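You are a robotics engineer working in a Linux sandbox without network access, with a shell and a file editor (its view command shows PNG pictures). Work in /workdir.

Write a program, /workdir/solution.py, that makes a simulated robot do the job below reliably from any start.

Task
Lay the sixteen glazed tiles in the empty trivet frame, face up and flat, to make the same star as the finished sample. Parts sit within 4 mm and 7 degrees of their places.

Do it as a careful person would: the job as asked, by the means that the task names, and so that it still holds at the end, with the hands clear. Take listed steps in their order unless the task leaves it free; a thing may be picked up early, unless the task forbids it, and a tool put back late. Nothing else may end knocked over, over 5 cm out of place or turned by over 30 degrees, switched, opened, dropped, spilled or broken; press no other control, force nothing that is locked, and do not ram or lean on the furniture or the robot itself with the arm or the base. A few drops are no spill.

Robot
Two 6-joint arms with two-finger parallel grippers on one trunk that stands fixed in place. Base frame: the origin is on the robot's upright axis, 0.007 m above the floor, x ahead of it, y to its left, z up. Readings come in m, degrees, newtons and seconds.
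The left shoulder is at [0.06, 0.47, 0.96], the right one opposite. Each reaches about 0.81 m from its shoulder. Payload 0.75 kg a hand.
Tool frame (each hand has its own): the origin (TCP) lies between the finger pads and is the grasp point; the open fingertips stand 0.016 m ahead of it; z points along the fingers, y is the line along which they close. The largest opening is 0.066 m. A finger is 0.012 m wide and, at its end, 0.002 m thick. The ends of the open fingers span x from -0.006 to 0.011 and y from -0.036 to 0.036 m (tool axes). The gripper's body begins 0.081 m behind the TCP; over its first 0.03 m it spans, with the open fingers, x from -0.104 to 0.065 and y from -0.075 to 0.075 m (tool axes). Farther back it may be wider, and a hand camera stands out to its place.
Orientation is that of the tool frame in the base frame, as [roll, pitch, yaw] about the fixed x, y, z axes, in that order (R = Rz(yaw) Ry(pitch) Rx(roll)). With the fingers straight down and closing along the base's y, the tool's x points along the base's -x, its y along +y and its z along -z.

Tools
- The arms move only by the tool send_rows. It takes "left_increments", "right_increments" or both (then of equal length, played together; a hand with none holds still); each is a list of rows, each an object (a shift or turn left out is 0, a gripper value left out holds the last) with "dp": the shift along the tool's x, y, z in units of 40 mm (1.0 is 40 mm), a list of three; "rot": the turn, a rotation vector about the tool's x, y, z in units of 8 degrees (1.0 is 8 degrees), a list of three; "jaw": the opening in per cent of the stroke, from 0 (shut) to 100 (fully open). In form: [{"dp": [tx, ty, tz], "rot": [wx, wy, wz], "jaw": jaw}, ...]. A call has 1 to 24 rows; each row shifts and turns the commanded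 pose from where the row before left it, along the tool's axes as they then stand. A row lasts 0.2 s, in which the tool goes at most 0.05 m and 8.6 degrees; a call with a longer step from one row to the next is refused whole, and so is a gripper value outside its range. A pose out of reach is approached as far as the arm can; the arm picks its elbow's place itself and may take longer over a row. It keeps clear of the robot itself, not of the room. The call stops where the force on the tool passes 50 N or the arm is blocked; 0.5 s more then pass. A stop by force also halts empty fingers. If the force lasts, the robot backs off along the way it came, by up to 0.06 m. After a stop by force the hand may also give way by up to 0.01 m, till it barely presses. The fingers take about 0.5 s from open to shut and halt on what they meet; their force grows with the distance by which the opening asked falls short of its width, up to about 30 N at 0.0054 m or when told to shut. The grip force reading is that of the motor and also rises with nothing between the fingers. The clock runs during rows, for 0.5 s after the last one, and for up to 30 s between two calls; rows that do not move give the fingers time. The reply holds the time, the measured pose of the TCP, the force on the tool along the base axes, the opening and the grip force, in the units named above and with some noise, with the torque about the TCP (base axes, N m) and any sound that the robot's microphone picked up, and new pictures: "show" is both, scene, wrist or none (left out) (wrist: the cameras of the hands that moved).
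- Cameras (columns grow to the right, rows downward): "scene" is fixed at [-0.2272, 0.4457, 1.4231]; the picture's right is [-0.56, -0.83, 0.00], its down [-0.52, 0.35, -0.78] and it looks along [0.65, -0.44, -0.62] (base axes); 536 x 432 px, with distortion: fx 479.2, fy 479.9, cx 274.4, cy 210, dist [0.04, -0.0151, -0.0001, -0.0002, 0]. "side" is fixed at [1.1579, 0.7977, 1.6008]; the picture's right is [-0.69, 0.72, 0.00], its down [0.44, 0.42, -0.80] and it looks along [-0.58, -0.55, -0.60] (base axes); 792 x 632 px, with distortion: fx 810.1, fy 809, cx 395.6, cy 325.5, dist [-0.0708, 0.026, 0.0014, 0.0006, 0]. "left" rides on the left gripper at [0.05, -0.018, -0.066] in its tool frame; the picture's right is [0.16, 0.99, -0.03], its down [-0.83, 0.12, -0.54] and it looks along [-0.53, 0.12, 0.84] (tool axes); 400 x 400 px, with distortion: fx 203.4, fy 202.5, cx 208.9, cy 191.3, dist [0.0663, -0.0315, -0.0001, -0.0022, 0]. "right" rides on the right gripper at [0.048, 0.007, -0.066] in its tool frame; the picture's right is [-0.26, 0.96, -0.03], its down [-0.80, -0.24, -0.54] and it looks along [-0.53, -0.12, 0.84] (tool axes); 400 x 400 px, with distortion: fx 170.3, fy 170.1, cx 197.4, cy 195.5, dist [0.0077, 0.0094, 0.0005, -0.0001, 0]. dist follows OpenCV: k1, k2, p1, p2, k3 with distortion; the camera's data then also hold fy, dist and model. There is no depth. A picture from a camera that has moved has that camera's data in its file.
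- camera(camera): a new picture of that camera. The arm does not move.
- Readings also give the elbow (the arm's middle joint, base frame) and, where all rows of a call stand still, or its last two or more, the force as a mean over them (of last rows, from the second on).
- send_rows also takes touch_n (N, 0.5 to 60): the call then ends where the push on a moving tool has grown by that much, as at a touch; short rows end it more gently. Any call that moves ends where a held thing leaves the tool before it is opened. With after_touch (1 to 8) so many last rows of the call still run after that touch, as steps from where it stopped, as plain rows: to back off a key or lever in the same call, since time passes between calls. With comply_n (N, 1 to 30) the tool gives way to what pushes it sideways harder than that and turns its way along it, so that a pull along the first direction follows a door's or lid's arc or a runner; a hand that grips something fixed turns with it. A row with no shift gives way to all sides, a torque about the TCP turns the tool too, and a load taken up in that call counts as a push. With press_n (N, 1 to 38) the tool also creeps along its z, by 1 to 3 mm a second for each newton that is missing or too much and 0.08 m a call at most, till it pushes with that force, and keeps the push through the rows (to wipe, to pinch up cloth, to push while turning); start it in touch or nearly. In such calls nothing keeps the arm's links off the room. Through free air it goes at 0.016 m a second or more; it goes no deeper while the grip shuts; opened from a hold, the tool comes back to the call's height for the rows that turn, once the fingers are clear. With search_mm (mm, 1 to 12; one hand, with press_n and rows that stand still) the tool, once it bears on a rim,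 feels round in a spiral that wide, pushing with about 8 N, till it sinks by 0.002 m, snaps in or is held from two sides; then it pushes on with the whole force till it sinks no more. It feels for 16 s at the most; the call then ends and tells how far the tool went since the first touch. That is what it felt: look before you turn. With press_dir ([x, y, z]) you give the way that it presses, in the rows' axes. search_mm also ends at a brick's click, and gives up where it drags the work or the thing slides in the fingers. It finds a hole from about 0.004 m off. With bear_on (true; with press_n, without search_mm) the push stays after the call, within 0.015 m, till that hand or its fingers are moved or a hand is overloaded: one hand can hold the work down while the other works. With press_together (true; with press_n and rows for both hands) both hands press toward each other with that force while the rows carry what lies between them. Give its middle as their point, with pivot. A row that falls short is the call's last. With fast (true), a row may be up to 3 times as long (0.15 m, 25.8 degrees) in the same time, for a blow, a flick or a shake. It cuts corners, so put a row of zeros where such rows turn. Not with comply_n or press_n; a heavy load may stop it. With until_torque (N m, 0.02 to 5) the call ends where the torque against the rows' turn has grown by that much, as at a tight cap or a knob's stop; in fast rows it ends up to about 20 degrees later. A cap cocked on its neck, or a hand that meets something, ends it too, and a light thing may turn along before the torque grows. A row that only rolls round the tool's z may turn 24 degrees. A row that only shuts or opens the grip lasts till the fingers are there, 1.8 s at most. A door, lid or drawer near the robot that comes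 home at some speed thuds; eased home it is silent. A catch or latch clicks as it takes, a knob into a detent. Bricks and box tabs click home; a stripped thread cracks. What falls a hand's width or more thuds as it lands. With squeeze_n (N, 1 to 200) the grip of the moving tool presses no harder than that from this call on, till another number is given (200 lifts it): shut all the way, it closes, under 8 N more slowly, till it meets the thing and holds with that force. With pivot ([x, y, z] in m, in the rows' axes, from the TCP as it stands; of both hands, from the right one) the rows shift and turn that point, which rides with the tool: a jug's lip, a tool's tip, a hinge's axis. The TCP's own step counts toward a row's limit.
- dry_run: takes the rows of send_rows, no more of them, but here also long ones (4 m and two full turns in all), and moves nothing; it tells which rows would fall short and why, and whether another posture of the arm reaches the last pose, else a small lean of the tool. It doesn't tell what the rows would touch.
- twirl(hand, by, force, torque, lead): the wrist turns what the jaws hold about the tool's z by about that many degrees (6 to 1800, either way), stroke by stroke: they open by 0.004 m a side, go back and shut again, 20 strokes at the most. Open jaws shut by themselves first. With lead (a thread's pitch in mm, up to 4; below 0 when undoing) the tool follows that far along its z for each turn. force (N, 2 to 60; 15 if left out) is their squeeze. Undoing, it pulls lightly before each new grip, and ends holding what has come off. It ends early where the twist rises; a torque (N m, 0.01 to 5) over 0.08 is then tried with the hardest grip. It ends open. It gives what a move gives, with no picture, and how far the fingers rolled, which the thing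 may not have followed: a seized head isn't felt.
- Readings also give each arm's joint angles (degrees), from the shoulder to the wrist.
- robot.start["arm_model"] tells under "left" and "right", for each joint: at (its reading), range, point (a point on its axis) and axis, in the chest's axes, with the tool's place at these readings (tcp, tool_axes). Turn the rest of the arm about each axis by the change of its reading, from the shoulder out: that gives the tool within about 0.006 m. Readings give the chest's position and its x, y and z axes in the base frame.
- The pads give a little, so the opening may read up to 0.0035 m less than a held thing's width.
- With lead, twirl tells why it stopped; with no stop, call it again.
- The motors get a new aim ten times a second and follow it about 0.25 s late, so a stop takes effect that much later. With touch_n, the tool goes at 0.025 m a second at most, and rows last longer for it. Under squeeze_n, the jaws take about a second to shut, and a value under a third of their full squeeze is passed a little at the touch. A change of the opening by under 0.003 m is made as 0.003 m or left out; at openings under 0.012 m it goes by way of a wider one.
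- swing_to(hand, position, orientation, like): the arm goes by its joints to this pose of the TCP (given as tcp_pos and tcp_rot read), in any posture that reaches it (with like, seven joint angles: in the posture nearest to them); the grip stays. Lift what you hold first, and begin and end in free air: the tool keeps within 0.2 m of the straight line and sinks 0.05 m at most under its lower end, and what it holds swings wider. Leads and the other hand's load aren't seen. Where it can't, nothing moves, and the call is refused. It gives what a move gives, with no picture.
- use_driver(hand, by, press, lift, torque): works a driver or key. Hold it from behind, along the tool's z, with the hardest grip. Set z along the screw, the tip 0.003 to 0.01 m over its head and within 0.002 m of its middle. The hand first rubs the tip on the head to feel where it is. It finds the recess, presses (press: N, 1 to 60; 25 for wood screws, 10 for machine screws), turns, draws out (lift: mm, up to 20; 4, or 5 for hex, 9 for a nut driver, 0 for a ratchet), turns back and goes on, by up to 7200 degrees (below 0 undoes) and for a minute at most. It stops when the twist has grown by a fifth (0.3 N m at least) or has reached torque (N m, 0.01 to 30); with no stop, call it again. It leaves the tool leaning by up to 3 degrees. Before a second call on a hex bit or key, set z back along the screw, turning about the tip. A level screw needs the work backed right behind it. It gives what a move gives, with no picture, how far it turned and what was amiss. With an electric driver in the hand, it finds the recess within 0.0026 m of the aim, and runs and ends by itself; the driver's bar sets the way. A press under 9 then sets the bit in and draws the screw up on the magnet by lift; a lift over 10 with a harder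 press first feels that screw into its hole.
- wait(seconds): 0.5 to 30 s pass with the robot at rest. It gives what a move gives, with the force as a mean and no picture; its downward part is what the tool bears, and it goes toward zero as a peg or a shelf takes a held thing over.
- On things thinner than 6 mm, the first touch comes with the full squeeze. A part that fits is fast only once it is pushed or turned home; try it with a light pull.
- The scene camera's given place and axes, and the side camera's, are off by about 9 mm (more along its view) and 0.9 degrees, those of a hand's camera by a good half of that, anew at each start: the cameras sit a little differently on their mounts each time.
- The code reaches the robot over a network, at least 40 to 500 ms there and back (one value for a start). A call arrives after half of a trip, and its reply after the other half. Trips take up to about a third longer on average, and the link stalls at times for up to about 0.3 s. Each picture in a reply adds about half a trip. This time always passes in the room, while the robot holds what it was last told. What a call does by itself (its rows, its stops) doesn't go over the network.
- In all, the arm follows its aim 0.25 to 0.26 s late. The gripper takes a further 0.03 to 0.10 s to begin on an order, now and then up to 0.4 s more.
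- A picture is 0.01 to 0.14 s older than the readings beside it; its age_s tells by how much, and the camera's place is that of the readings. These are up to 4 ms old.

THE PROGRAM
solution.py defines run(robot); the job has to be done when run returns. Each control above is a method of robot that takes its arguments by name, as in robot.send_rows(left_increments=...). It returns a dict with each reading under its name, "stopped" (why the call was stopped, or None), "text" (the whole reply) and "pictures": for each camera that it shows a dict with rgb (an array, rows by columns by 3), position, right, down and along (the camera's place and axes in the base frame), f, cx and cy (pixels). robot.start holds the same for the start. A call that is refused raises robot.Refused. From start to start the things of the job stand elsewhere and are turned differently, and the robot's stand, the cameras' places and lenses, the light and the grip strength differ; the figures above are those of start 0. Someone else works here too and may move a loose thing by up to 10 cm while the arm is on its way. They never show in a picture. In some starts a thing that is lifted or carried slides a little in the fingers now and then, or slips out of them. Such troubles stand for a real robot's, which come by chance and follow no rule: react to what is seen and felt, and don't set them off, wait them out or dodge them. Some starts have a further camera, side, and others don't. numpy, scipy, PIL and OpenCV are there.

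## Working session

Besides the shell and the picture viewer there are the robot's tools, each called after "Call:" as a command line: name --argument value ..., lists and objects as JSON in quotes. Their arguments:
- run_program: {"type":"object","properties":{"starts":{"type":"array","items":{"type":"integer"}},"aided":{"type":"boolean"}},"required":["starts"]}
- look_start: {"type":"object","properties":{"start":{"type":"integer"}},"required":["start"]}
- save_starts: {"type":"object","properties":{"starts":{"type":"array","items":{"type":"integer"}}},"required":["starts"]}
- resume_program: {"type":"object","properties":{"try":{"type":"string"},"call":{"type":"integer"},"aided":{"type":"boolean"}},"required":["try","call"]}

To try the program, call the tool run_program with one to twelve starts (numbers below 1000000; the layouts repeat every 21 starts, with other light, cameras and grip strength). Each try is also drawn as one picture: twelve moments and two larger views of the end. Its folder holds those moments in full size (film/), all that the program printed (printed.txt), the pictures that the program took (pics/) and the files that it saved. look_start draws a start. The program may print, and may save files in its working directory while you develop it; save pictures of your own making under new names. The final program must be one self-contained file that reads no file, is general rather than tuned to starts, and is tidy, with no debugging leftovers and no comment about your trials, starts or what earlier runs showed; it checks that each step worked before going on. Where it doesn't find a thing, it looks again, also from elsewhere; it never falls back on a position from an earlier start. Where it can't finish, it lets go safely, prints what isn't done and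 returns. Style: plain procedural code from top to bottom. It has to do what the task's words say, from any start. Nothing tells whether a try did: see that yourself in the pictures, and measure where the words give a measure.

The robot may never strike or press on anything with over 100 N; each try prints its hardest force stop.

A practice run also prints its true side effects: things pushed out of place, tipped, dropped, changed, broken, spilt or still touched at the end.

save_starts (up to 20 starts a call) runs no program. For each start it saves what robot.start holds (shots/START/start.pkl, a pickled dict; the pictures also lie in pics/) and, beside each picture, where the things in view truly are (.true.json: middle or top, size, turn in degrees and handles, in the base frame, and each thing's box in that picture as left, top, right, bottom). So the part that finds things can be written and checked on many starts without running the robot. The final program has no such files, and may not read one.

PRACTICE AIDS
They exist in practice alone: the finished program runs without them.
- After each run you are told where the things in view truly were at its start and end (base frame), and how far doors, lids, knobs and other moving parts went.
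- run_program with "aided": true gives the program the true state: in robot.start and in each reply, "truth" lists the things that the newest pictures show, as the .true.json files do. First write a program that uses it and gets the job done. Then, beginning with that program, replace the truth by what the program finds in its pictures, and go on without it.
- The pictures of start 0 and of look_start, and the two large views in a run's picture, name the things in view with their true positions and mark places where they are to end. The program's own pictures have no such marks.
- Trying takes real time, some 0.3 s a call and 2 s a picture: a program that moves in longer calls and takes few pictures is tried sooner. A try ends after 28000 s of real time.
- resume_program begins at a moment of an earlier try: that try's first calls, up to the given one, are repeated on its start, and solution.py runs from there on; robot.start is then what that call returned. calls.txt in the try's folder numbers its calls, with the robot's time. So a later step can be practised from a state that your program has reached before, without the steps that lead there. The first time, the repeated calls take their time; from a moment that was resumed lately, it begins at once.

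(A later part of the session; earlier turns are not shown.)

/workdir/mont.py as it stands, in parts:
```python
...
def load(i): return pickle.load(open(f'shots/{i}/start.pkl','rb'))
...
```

```bash
cd /workdir; ls runs/004_start7 runs/004_start7/pics | head -30; cut -c1-190 runs/004_start7/printed.txt | head -120
```

```text
runs/004_start7:
calls.txt
film
film.png
log.pkl
pics
printed.txt
solution.py

runs/004_start7/pics:
000_left.json
000_left.png
000_right.json
000_right.png
000_scene.json
000_scene.png
000_side.json
000_side.png
007_left.json
007_left.png
011_left.json
011_left.png
012_left.json
012_left.png
012_scene.json
012_scene.png
013_left.json
013_left.png
014_side.json
014_side.png
1 park right t=2.2 p [ 0.3327 -0.3474  1.0281] err [ 2.7  2.6 -1.9] [ 0.1  0.6 -0.1] F [2.0, 1.2, 0.4] w 0.066 0.0 q [24.0, -10.6, 0.0, 107.9, 0.3, 83.3, 24.0] 
2 zero left t=3.4 p [0.3292 0.1278 1.0435] err [-0.1  0.   0. ] [0. 0. 0.] F [0.4, -0.6, 0.2] w 0.066 0.1 q [51.8, 15.7, 0.0, 72.3, 0.1, 92.9, 51.4] 
3 zero left t=4.6 p [0.3292 0.1278 1.0435] err [-0.1  0.   0. ] [0. 0. 0.] F [0.5, -0.5, -0.6] w 0.066 0.0 q [51.8, 15.7, 0.0, 72.3, 0.1, 92.9, 51.4] 
4 zero left t=5.8 p [0.3292 0.1278 1.0435] err [-0.1  0.   0. ] [0. 0. 0.] F [0.4, 0.3, 0.3] w 0.066 0.1 q [51.8, 15.7, 0.0, 72.3, 0.1, 92.9, 51.4] 
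clock: 5.8
left_tcp_pos: [0.3292, 0.1278, 1.0435]
left_tcp_rot: [179.4, -0.6, 179.7]
left_contact_force: [0.4, 0.3, 0.3]
left_mean force: [0.4, -0.54, 0.26]
left_wrist_torque: [-0.03, -0.02, 0.01]
left_gripper_width: 0.066
left_gripper_force: 0.1
left_joint angles: [51.8, 15.7, 0.0, 72.3, 0.1, 92.9, 51.4]
left_elbow: [0.1461, 0.3608, 1.233]
right_tcp_pos: [0.3317, -0.3479, 1.0275]
right_tcp_rot: [179.9, -0.7, -180.0]
right_contact_force: [2.8, 0.8, 1.1]
right_mean force: [3.14, 1.41, 1.11]
right_wrist_torque: [-0.05, 0.02, 0.01]
right_gripper_width: 0.066
right_gripper_force: 0.0
right_joint angles: [24.0, -10.7, 0.0, 108.1, 0.4, 83.3, 23.9]
right_elbow: [0.062, -0.469, 1.2659]
left joints allow a turn about the tool's z of: [220.0, -120.0]
chest position: [-0.0001, 0.0001, 0.9599]
chest axes: [[1.0, 0.0, 0.0], [0.0, 1.0, 0.0], [0.0, 0.0, 1.0]]
ik [  53.7355   28.8558    0.       65.159   -13.6007   58.8542 -152.0206]
5 swing left t=9.2 p [0.4387 0.0234 0.9906] err [-1.3  3.4 -9.4] [1.  1.  0.1] F [-2.7, 3.0, -1.2] w 0.066 0.1 q [53.6, 29.2, 0.0, 66.0, -13.4, 59.0, -152.1] 
clock: 9.2
left_tcp_pos: [0.4387, 0.0234, 0.9906]
left_tcp_rot: [-179.6, -28.7, -30.1]
left_contact_force: [-2.7, 3.0, -1.2]
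left_wrist_torque: [0.05, 0.07, 0.02]
left_gripper_width: 0.066
left_gripper_force: 0.1
left_joint angles: [53.6, 29.2, 0.0, 66.0, -13.4, 59.0, -152.1]
left_elbow: [0.1779, 0.31, 1.193]
right_tcp_pos: [0.3317, -0.3479, 1.0275]
right_tcp_rot: [179.9, -0.7, -180.0]
right_contact_force: [3.7, 1.7, 1.0]
right_wrist_torque: [-0.11, 0.11, 0.03]
right_gripper_width: 0.066
right_gripper_force: 0.1
right_joint angles: [24.0, -10.7, 0.0, 108.1, 0.4, 83.3, 23.9]
right_elbow: [0.062, -0.469, 1.2659]
chest position: [-0.0001, 0.0001, 0.9599]
chest axes: [[1.0, 0.0, 0.0], [0.0, 1.0, 0.0], [0.0, 0.0, 1.0]]
camera keys ['stopped', 'text', 'taken', 'truth', 'pictures']
taken
7 zero left t=10.6 p [0.4388 0.0233 0.9907] err [-1.2  3.3 -9.3] [1.  1.  0.1] F [-2.2, 3.4, -0.3] w 0.066 0.0 q [53.6, 29.2, 0.0, 66.0, -13.4, 59.0, -152.1] 
8 zero left t=11.8 p [0.4388 0.0233 0.9907] err [-1.2  3.3 -9.3] [1.  1.  0.1] F [-3.0, 2.5, -0.3] w 0.066 0.1 q [53.6, 29.2, 0.0, 66.0, -13.4, 59.0, -152.1] 
9  left t=13.5 p [0.4482 0.0097 0.915 ] err [-1.8 -0.3 -5. ] [ 0.5  0.5 -0.4] F [-0.2, -0.4, 1.1] w 0.066 0.0 q [53.6, 35.3, 0.0, 70.4, -15.2, 48.1, -149.3] 
10  left t=15.1 p [0.4483 0.0105 0.8464] err [-1.7  0.5 -3.6] [ 0.5  0.5 -0.2] F [0.4, -0.6, 2.2] w 0.066 0.0 q [53.6, 40.4, 0.0, 75.0, -18.4, 38.7, -145.0] 
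11  left t=16.6 p [0.4476 0.012  0.8167] err [-2.4  2.  -3.3] [ 0.6  0.5 -0.3] F [0.2, -0.8, 1.9] w 0.066 0.0 q [53.5, 43.0, 0.0, 76.6, -20.2, 34.9, -142.8] 
camera keys ['stopped', 'text', 'taken', 'truth', 'pictures']
13 s0+1 left t=17.6 p [0.4474 0.0132 0.8124] err [-4.6  3.2 -7.6] [ 0.8  0.7 -0.2] F [-2.6, 1.7, 1.5] w 0.066 0.1 q [53.5, 43.4, 0.0, 76.6, -20.2, 34.9, -142.8] 
14 s0+1 left t=18.4 p [0.4479 0.0144 0.8108] err [-6.1  4.4 -9.2] [ 1.1  0.8 -0.1] F [-2.7, 3.7, 0.4] w 0.066 0.1 q [53.4, 43.5, 0.0, 76.6, -20.1, 34.8, -142.9] 
15 s0+1 left t=19.3 p [0.4508 0.0139 0.8105] err [-5.2  3.9 -9.5] [ 0.9  0.7 -0.3] F [-2.6, 3.4, -0.1] w 0.066 0.0 q [53.1, 43.9, 0.0, 76.1, -19.9, 34.8, -143.4] 
16 s0+1 left t=20.1 p [0.4528 0.0132 0.8114] err [-5.2  3.2 -8.6] [ 0.8  0.7 -0.3] F [-3.0, 3.3, 1.0] w 0.066 0.0 q [52.9, 44.1, 0.0, 75.5, -19.6, 35.0, -143.9] 
17 s0+1 left t=20.9 p [0.4555 0.0128 0.8111] err [-4.5  2.8 -8.9] [ 0.8  0.7 -0.2] F [-3.5, 4.0, 1.1] w 0.066 0.0 q [52.8, 44.4, 0.0, 74.8, -19.3, 35.3, -144.2] 
18 s0+1 left t=21.7 p [0.4577 0.0132 0.8114] err [-4.3  3.2 -8.6] [ 0.8  0.7 -0.2] F [-3.5, 3.7, 0.0] w 0.066 0.0 q [52.5, 44.6, 0.0, 74.4, -19.0, 35.4, -144.8] 
19 s0+1 left t=22.5 p [0.4591 0.0131 0.8112] err [-4.9  3.1 -8.8] [ 0.8  0.7 -0.3] F [-2.1, 3.2, 1.5] w 0.066 0.1 q [52.4, 44.8, 0.0, 74.1, -18.8, 35.5, -145.1] 
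20 s0+1 left t=23.3 p [0.4611 0.0134 0.8104] err [-4.9  3.4 -9.6] [ 0.8  0.7 -0.2] F [-3.0, 3.6, 0.4] w 0.066 0.1 q [52.2, 45.1, 0.0, 73.8, -18.7, 35.5, -145.3] 
21 s0-1 left t=24.2 p [0.4611 0.0133 0.8104] err [-2.9  3.3 -9.6] [ 0.8  0.7 -0.2] F [-2.3, 2.3, 0.7] w 0.066 0.1 q [52.2, 45.1, 0.0, 73.8, -18.7, 35.5, -145.3] 
22 s0-1 left t=25.0 p [0.4612 0.0134 0.8104] err [-0.8  3.4 -9.6] [ 0.7  0.7 -0.2] F [0.3, 0.3, 0.3] w 0.066 0.0 q [52.2, 45.1, 0.0, 73.8, -18.8, 35.5, -145.1] 
23 s0-1 left t=25.8 p [0.4599 0.013  0.8096] err [ -0.1   3.  -10.4] [ 0.8  0.7 -0. ] F [1.7, -1.6, -0.3] w 0.066 0.1 q [52.4, 45.1, 0.0, 73.9, -19.0, 35.5, -144.7] 
24 s0-1 left t=26.6 p [0.4576 0.015  0.8062] err [ -0.4   5.  -13.8] [1.2 1.  0.1] F [1.9, -3.0, 0.3] w 0.066 0.1 q [52.5, 45.1, 0.0, 74.5, -19.2, 35.4, -144.4] 
25 s0-1 left t=27.5 p [0.4554 0.0141 0.8053] err [ -0.6   4.1 -14.7] [1.3 1.  0. ] F [0.9, -3.2, 0.2] w 0.066 0.0 q [52.7, 45.1, 0.0, 74.6, -19.5, 35.4, -143.9] 
26 s0-1 left t=28.3 p [0.4532 0.0149 0.8033] err [ -0.8   4.9 -16.7] [1.5 1.1 0.1] F [2.1, -3.2, -0.8] w 0.066 0.1 q [52.9, 45.1, 0.0, 75.0, -19.7, 35.3, -143.7] 
27 s0-1 left t=29.1 p [0.4499 0.0149 0.8006] err [ -2.1   4.9 -19.4] [1.7 1.3 0. ] F [2.1, -5.1, -1.1] w 0.066 0.0 q [53.2, 45.1, 0.0, 75.6, -20.0, 35.1, -143.1] 
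28 s0-1 left t=29.9 p [0.4474 0.0156 0.7977] err [ -2.6   5.6 -22.3] [1.9 1.5 0.1] F [3.0, -4.1, -1.2] w 0.066 0.1 q [53.3, 45.1, 0.0, 76.0, -20.2, 35.0, -142.7] 
29 s1+1 left t=30.8 p [0.446  0.0169 0.7952] err [ -4.    4.9 -24.8] [ 2.   1.6 -0. ] F [3.7, -4.6, -2.6] w 0.066 0.0 q [53.4, 45.1, 0.0, 76.6, -20.2, 34.6, -142.7] 
30 s1+1 left t=31.6 p [0.4446 0.0183 0.7962] err [ -5.4   4.3 -23.8] [ 2.   1.6 -0.1] F [2.5, -4.6, -2.0] w 0.066 0.1 q [53.4, 44.6, 0.0, 77.3, -20.3, 34.3, -142.7] 
31 s1+1 left t=32.4 p [0.4449 0.0201 0.7958] err [ -5.1   4.1 -24.2] [ 1.9  1.7 -0.1] F [3.1, -4.6, -2.4] w 0.066 0.1 q [53.2, 44.5, 0.0, 77.7, -20.3, 34.0, -142.6] 
32 s1+1 left t=33.2 p [0.4442 0.0213 0.7957] err [ -5.8   3.3 -24.3] [ 1.8  1.6 -0.2] F [3.0, -4.5, -2.9] w 0.066 0.0 q [53.2, 44.2, 0.0, 78.3, -20.4, 33.7, -142.6] 
33 s1+1 left t=34.0 p [0.4447 0.0247 0.7963] err [ -5.3   4.7 -23.7] [ 1.8  1.6 -0.1] F [3.1, -4.4, -1.8] w 0.066 0.0 q [52.9, 43.7, 0.0, 79.1, -20.4, 33.3, -142.6] 
34 s1+1 left t=34.9 p [0.4438 0.0265 0.7963] err [ -6.2   4.5 -23.7] [ 1.9  1.7 -0.1] F [3.7, -4.7, -1.5] w 0.066 0.1 q [52.8, 43.4, 0.0, 79.6, -20.5, 33.1, -142.6] 
35 s1+1 left t=35.7 p [0.4436 0.0281 0.7968] err [ -6.4   4.1 -23.2] [ 1.9  1.7 -0.2] F [2.8, -4.1, -2.6] w 0.066 0.1 q [52.8, 43.1, 0.0, 80.2, -20.6, 32.8, -142.6] 
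36 s1+1 left t=36.5 p [0.4441 0.0302 0.7967] err [ -5.9   4.2 -23.3] [ 1.8  1.6 -0.1] F [3.3, -5.7, -2.3] w 0.066 0.2 q [52.6, 42.8, 0.0, 80.7, -20.7, 32.5, -142.6] 
37 s1-1 left t=37.3 p [0.4437 0.0306 0.7962] err [ -6.3   6.6 -23.8] [ 1.9  1.7 -0.1] F [0.5, -1.0, -2.0] w 0.066 0.1 q [52.6, 42.8, 0.0, 80.8, -20.7, 32.4, -142.6] 
38 s1-1 left t=38.1 p [0.4452 0.0293 0.7988] err [ -4.8   7.3 -21.2] [1.7 1.4 0. ] F [-0.5, 0.9, -2.1] w 0.066 0.0 q [52.6, 42.8, 0.0, 80.4, -20.7, 32.7, -142.6] 
39 s1-1 left t=38.9 p [0.4462 0.0279 0.8009] err [ -3.8   7.9 -19.1] [ 1.6  1.4 -0. ] F [-0.5, 1.8, -1.1] w 0.066 0.0 q [52.6, 42.8, 0.0, 79.9, -20.6, 32.9, -142.6] 
40 s1-1 left t=39.8 p [0.4468 0.0249 0.8044] err [ -3.2   6.9 -15.6] [ 1.4  1.  -0. ] F [-1.9, 2.6, -0.1] w 0.066 0.1 q [52.8, 42.8, 0.0, 79.3, -20.6, 33.3, -142.6] 
41 s1-1 left t=40.6 p [0.4481 0.0229 0.8072] err [ -1.9   6.9 -12.8] [ 1.1  0.9 -0. ] F [-1.9, 3.0, 0.7] w 0.066 0.0 q [52.8, 42.8, 0.0, 78.8, -20.6, 33.5, -142.6] 
42 s1-1 left t=41.4 p [0.4482 0.0199 0.8101] err [-1.8  5.9 -9.9] [0.9 0.7 0. ] F [-2.4, 2.6, 0.9] w 0.066 0.1 q [53.0, 42.8, 0.0, 78.2, -20.5, 33.9, -142.7] 
43 s1-1 left t=42.2 p [0.4484 0.0173 0.8103] err [-1.6  5.3 -9.7] [ 0.9  0.6 -0.1] F [-2.6, 4.3, 1.0] w 0.066 0.0 q [53.1, 43.1, 0.0, 77.6, -20.5, 34.1, -142.7] 
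44 s1-1 left t=43.0 p [0.4475 0.015  0.8106] err [-2.5  5.  -9.4] [ 0.9  0.6 -0.2] F [-3.3, 4.7, 0.7] w 0.066 0.0 q [53.4, 43.4, 0.0, 77.1, -20.5, 34.4, -142.6] 
45 s2+1 left t=43.9 p [0.447  0.0155 0.8103] err [ -3.    5.5 -11.7] [ 1.   0.8 -0.1] F [-2.2, 2.3, 0.2] w 0.066 0.1 q [53.4, 43.4, 0.0, 77.1, -20.3, 34.6, -142.6] 
46 s2+1 left t=44.7 p [0.447  0.0155 0.8109] err [ -3.    5.5 -13.1] [ 1.2  0.9 -0. ] F [-3.3, 3.3, 0.7] w 0.066 0.1 q [53.4, 43.4, 0.0, 76.9, -20.1, 34.9, -142.8] 
47 s2+1 left t=45.5 p [0.447  0.0156 0.8106] err [ -3.    5.6 -15.4] [ 1.3  1.  -0.1] F [-1.9, 2.6, -0.7] w 0.066 0.1 q [53.4, 43.4, 0.0, 76.8, -20.0, 35.1, -142.9] 
48 s2+1 left t=46.3 p [0.4472 0.0157 0.8117] err [ -2.8   5.7 -16.3] [ 1.3  1.1 -0.1] F [-1.3, 2.8, -0.6] w 0.066 0.0 q [53.4, 43.4, 0.0, 76.6, -19.9, 35.4, -143.1] 
49 s2+1 left t=47.1 p [0.4469 0.016  0.8115] err [ -3.1   6.  -18.5] [ 1.5  1.1 -0.1] F [-1.5, 2.1, -1.3] w 0.066 0.1 q [53.4, 43.4, 0.0, 76.6, -19.8, 35.6, -143.3] 
50 s2+1 left t=47.9 p [0.4467 0.0162 0.8114] err [ -3.3   6.2 -20.6] [ 1.6  1.3 -0.1] F [0.9, -0.4, -0.7] w 0.066 0.1 q [53.4, 43.4, 0.0, 76.6, -19.8, 35.7, -143.3] 
51 s2+1 left t=48.8 p [0.4462 0.0169 0.8108] err [ -3.8   6.9 -23.2] [ 1.8  1.4 -0. ] F [-0.2, 0.3, -1.8] w 0.066 0.1 q [53.4, 43.4, 0.0, 76.6, -19.6, 36.0, -143.4] 
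52 s2+1 left t=49.5 p [0.4459 0.0172 0.8111] err [ -4.1   7.2 -24.9] [ 2.   1.6 -0.1] F [-0.9, 0.3, -2.6] w 0.066 0.0 q [53.4, 43.4, 0.0, 76.5, -19.4, 36.3, -143.7] 
53 s2-1 left t=50.4 p [0.446  0.0172 0.8111] err [ -4.    7.2 -22.9] [ 2.   1.6 -0.1] F [0.1, 0.2, -1.2] w 0.066 0.0 q [53.4, 43.4, 0.0, 76.4, -19.4, 36.3, -143.7] 
54 s2-1 left t=51.2 p [0.4463 0.0164 0.8115] err [ -3.7   6.4 -20.5] [ 1.8  1.4 -0.1] F [0.5, -0.1, -0.2] w 0.066 0.1 q [53.4, 43.4, 0.0, 76.4, -19.5, 36.1, -143.7] 
55 s2-1 left t=52.0 p [0.4466 0.016  0.8116] err [ -3.4   6.  -18.4] [ 1.6  1.2 -0.2] F [0.7, -0.3, -0.8] w 0.066 0.0 q [53.4, 43.4, 0.0, 76.4, -19.6, 35.9, -143.6] 
56 s2-1 left t=52.8 p [0.447  0.0157 0.8119] err [ -3.    5.7 -16.1] [ 1.5  1.2 -0.1] F [-0.8, -0.5, 0.4] w 0.066 0.1 q [53.4, 43.4, 0.0, 76.4, -19.7, 35.8, -143.4] 
57 s2-1 left t=53.7 p [0.4474 0.0151 0.8125] err [ -2.6   5.1 -13.5] [ 1.3  1.1 -0.1] F [-0.1, 1.1, 0.0] w 0.066 0.0 q [53.4, 43.4, 0.0, 76.4, -19.9, 35.6, -143.2] 
58 s2-1 left t=54.5 p [0.4479 0.0143 0.8129] err [ -2.1   4.3 -11.1] [ 1.2  0.9 -0.1] F [0.9, -1.0, 1.0] w 0.066 0.1 q [53.4, 43.4, 0.0, 76.4, -19.9, 35.3, -143.1] 
59 s2-1 left t=55.3 p [0.4483 0.014  0.8132] err [-1.7  4.  -8.8] [1.  0.8 0. ] F [0.6, 0.3, 0.5] w 0.066 0.1 q [53.4, 43.4, 0.0, 76.4, -20.1, 35.1, -142.8] 
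60 s2-1 left t=56.1 p [0.4488 0.0134 0.8135] err [-1.2  3.4 -6.5] [ 0.8  0.6 -0. ] F [0.1, -1.4, 1.2] w 0.066 0.1 q [53.4, 43.4, 0.0, 76.5, -20.2, 34.8, -142.7] 
61  left t=58.0 p [0.4486 0.0141 0.8125] err [-1.4  4.1 -7.5] [0.8 0.7 0.2] F [-1.3, 3.4, 1.6] w 0.0 22.3 q [53.4, 43.4, 0.0, 76.6, -20.4, 34.8, -142.3] 
62  left t=59.6 p [0.4486 0.0141 0.8125] err [-1.4  4.1 -7.5] [0.7 0.7 0.3] F [0.2, 0.0, 1.0] w 0.0331 0.0 q [53.4, 43.4, 0.0, 76.6, -20.4, 34.8, -142.2] 
63 wait left t=62.2 p [0.4486 0.0141 0.8125] err [-1.4  4.1 -7.5] [0.7 0.7 0.3] F [-0.9, 0.5, 1.0] w 0.0331 0.1 q [53.4, 43.4, 0.0, 76.6, -20.4, 34.8, -142.2] 
64 wait left t=64.8 p [0.4486 0.0141 0.8125] err [-1.4  4.1 -7.5] [0.7 0.7 0.3] F [0.2, -0.9, 1.3] w 0.0331 0.1 q [53.4, 43.4, 0.0, 76.6, -20.4, 34.8, -142.2] 
65 wait left t=67.4 p [0.4486 0.0141 0.8125] err [-1.4  4.1 -7.5] [0.7 0.7 0.3] F [0.3, 0.7, 0.9] w 0.0331 0.0 q [53.4, 43.4, 0.0, 76.6, -20.4, 34.8, -142.2] 
66  left t=70.0 p [0.4788 0.199  0.9346] err [ -1.2  -1.  -15.4] [ 1.1  1.5 -0.1] F [3.0, -3.2, -1.3] w 0.066 0.0 q [38.3, 16.0, 0.0, 97.9, -20.3, 42.8, -139.9] 
67  left t=71.9 p [0.4792 0.1992 0.8466] err [-0.8 -0.8 -3.4] [0.4 0.5 0.1] F [0.4, -0.2, 1.2] w 0.066 0.1 q [38.3, 24.3, 0.0, 104.7, -30.3, 28.2, -127.6] 
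68  left t=74.2 p [0.4768 0.2034 0.8424] err [-3.2  3.4 -7.6] [ 0.5  1.  -0.1] F [-2.4, 2.4, 0.2] w 0.066 0.1 q [43.7, 32.2, 0.0, 91.3, -36.0, 54.1, -85.7] 
69  left t=76.4 p [0.4754 0.2041 0.7943] err [ -4.6   4.1 -15.7] [1.3 1.6 0.3] F [2.3, -3.0, -2.7] w 0.066 0.1 q [38.2, 30.4, 0.0, 106.2, -37.8, 23.0, -119.3] 
70  left t=78.1 p [0.4755 0.2038 0.9287] err [ -4.5   3.8 -21.3] [1.5 2.  0.5] F [0.6, 0.2, -2.6] w 0.066 0.1 q [38.2, 15.8, 0.0, 99.2, -20.8, 42.4, -139.0] 
71  left t=80.5 p [0.5988 0.0537 0.9369] err [ -1.2   3.7 -13.1] [ 0.8  1.1 -0.1] F [-2.5, 2.8, 1.2] w 0.066 0.2 q [45.7, 42.2, 0.0, 74.2, -93.7, 28.6, -74.2] 
72  left t=82.0 p [0.6367 0.0319 0.8987] err [ -3.3   1.9 -11.3] [ 0.7  0.9 -0.1] F [-3.6, 3.1, 1.1] w 0.066 0.1 q [44.5, 54.7, 0.0, 57.8, -87.2, 27.6, -82.1] 
73  left t=84.5 p [0.4813 0.1971 0.9639] err [  1.3  -2.9 -16.1] [ 0.9  1.1 -0. ] F [3.5, -2.6, -0.9] w 0.066 0.1 q [38.4, 14.3, 0.0, 94.6, -19.1, 47.1, -141.7] 
```

View /workdir/runs/004_start7/film.png

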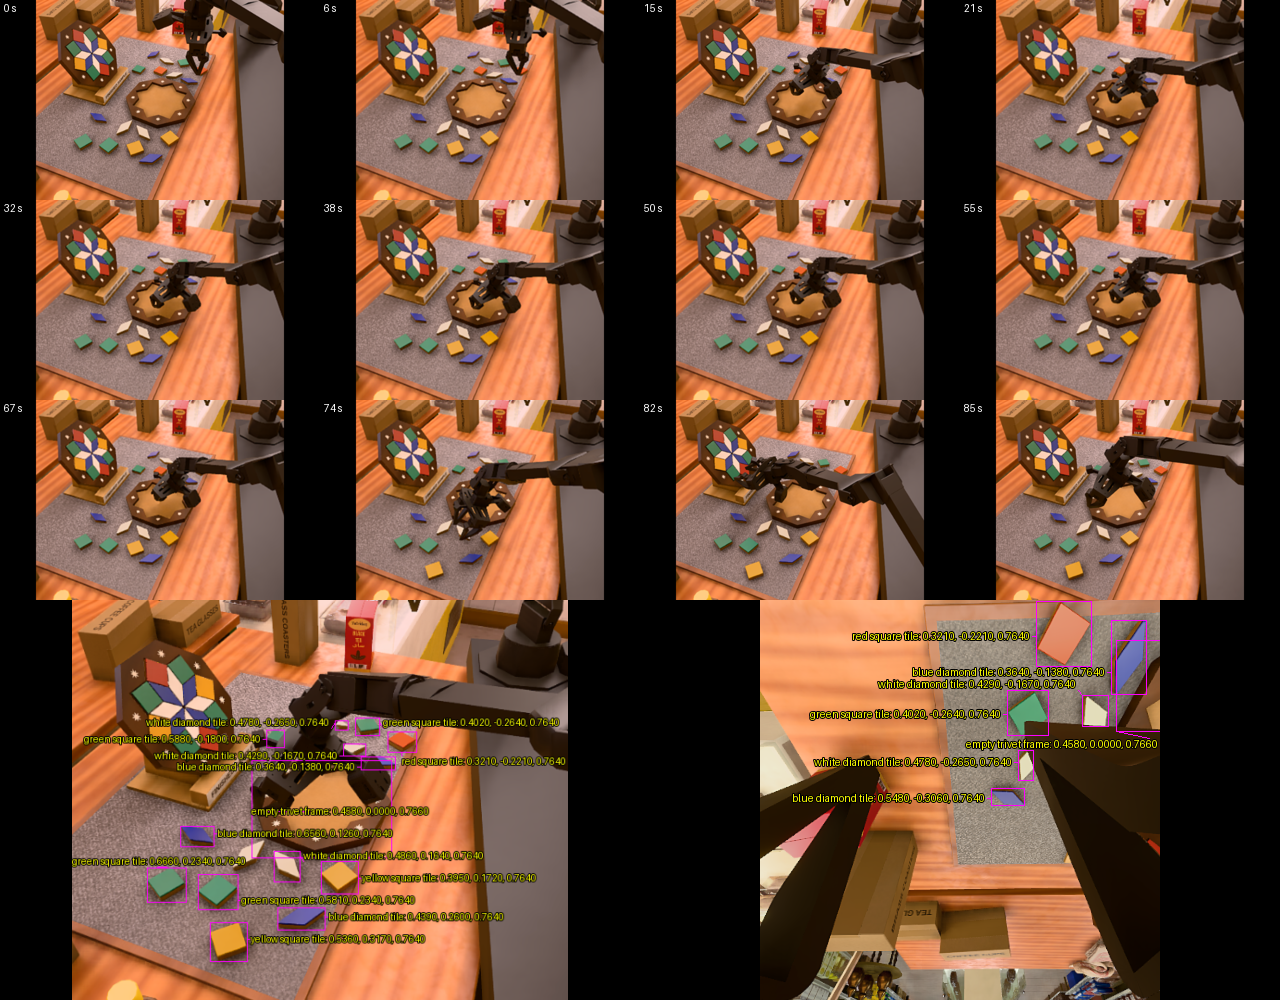

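```bash
cd /workdir; cat > mo.py <<'E'
import pickle,numpy as np,cv2,sys
def montage(ims,cols,fn,scale=1):
    ims=[cv2.resize(i,None,fx=scale,fy=scale,interpolation=cv2.INTER_CUBIC) if scale!=1 else i for i in ims]
    while len(ims)%cols: ims.append(ims[0]*0)
    cv2.imwrite(fn,np.vstack([np.hstack(ims[k:k+cols]) for k in range(0,len(ims),cols)])[...,::-1])
def lab(im,t):
    im=np.ascontiguousarray(im).copy();cv2.putText(im,str(t),(3,im.shape[0]-6),0,0.5,(255,255,0),1);return im
E
python3 -c "
from mo import *
L=pickle.load(open('runs/004_start7/log.pkl','rb'))
idx=[i for i,e in enumerate(L) if 'left' in e['r'].get('pictures',{})];print(idx)
montage([lab(L[i]['r']['pictures']['left']['rgb'],i) for i in [6,9,10,11,32,61,62,66,67,69,71,72]],4,'v/z.png')
montage([lab(L[i]['r']['pictures']['left']['rgb'],i) for i in [32,72]],2,'v/z2.png',2.2)
"
```

```text
[0, 6, 9, 10, 11, 16, 20, 24, 28, 32, 36, 40, 44, 48, 52, 56, 60, 61, 62, 66, 67, 68, 69, 71, 72]
```

View /workdir/v/z.png

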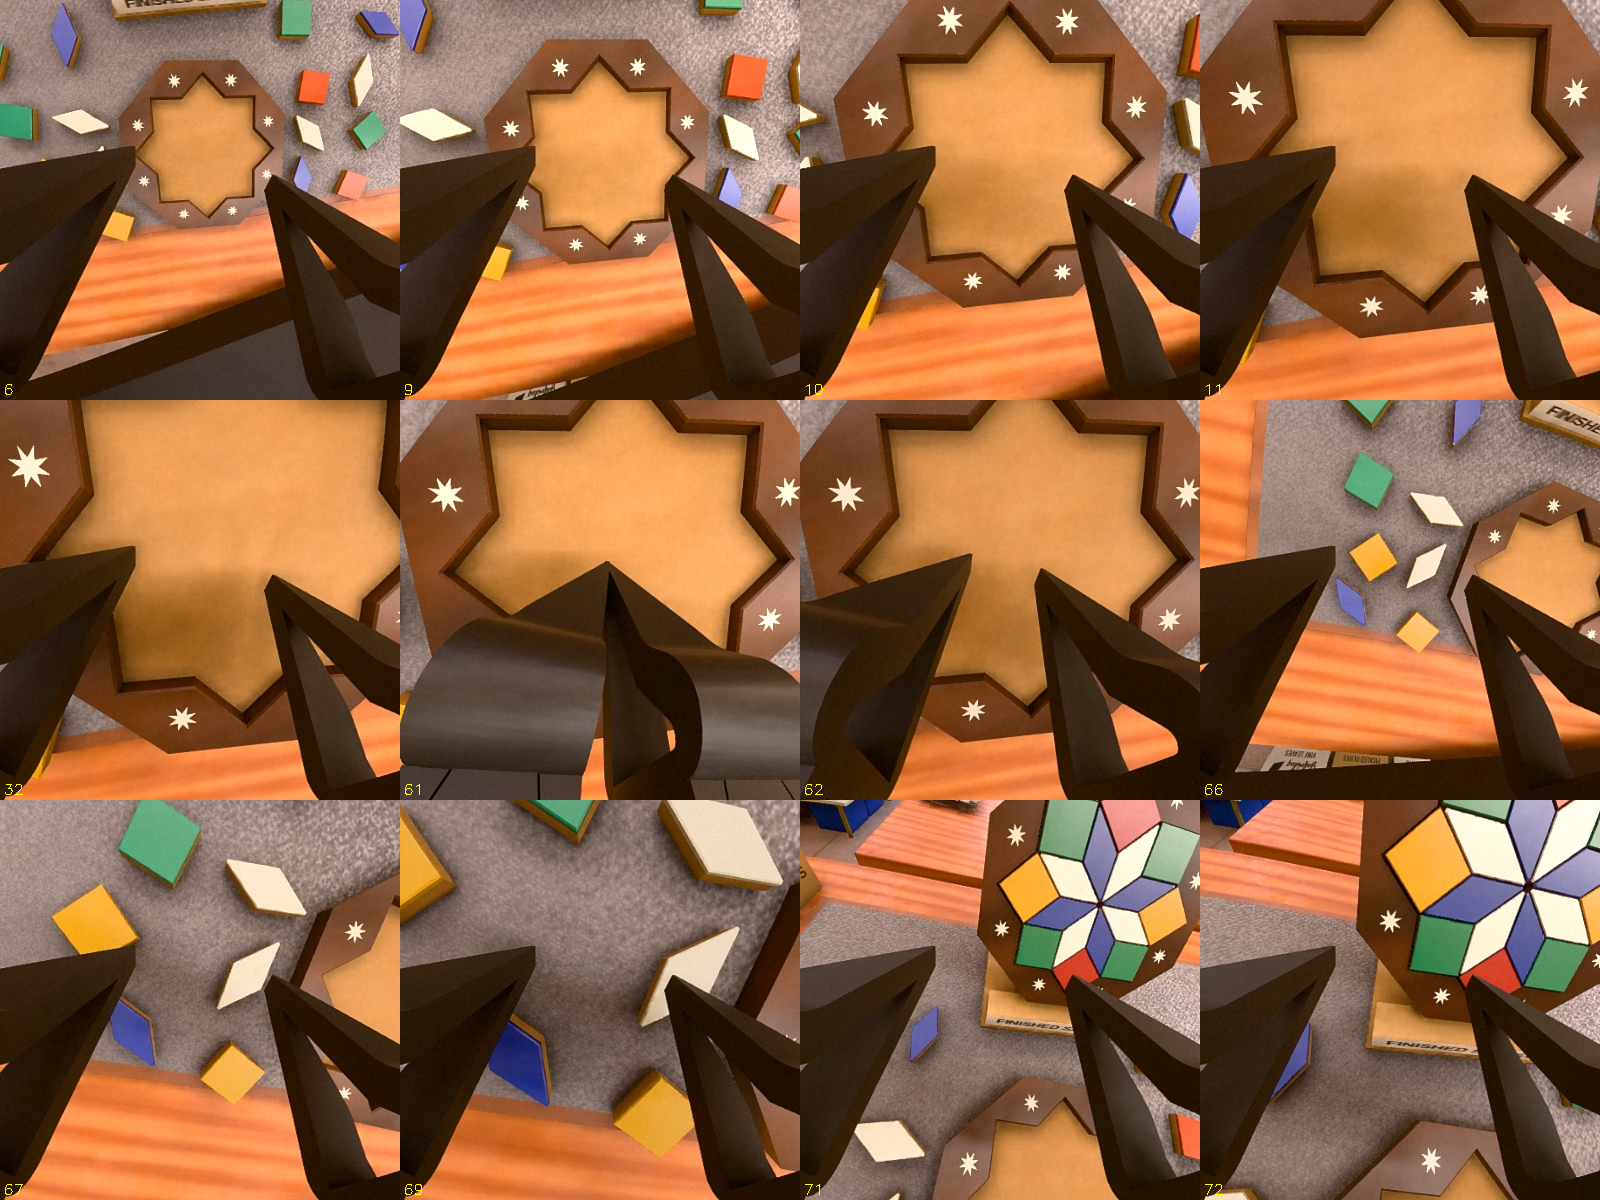

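View /workdir/v/z2.png

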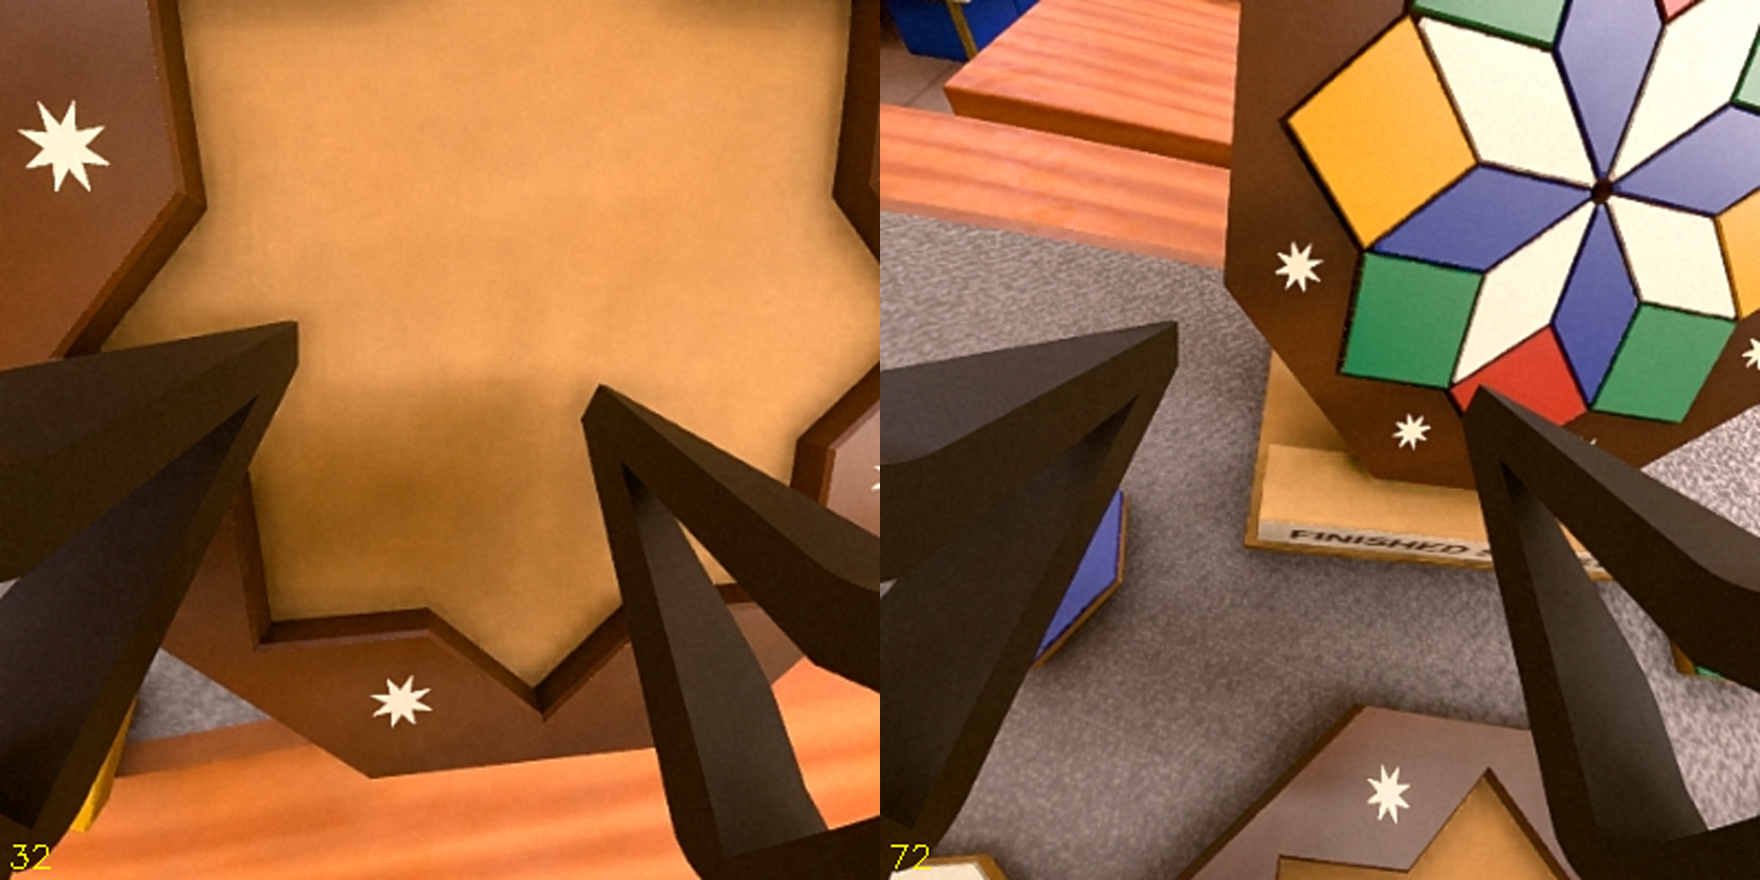

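```bash
cd /workdir; python3 -c "
from mo import *
L=pickle.load(open('runs/004_start7/log.pkl','rb'))
g=lambda i:L[i]['r']['pictures']['left']['rgb']
montage([g(69)[0:140,250:390],g(69)[110:250,220:360],g(69)[0:140,0:140],g(69)[190:330,60:200],g(72)[20:160,180:320],g(72)[30:170,260:400]],3,'v/z.png',4.2)
"
```

```text
(no output)
```

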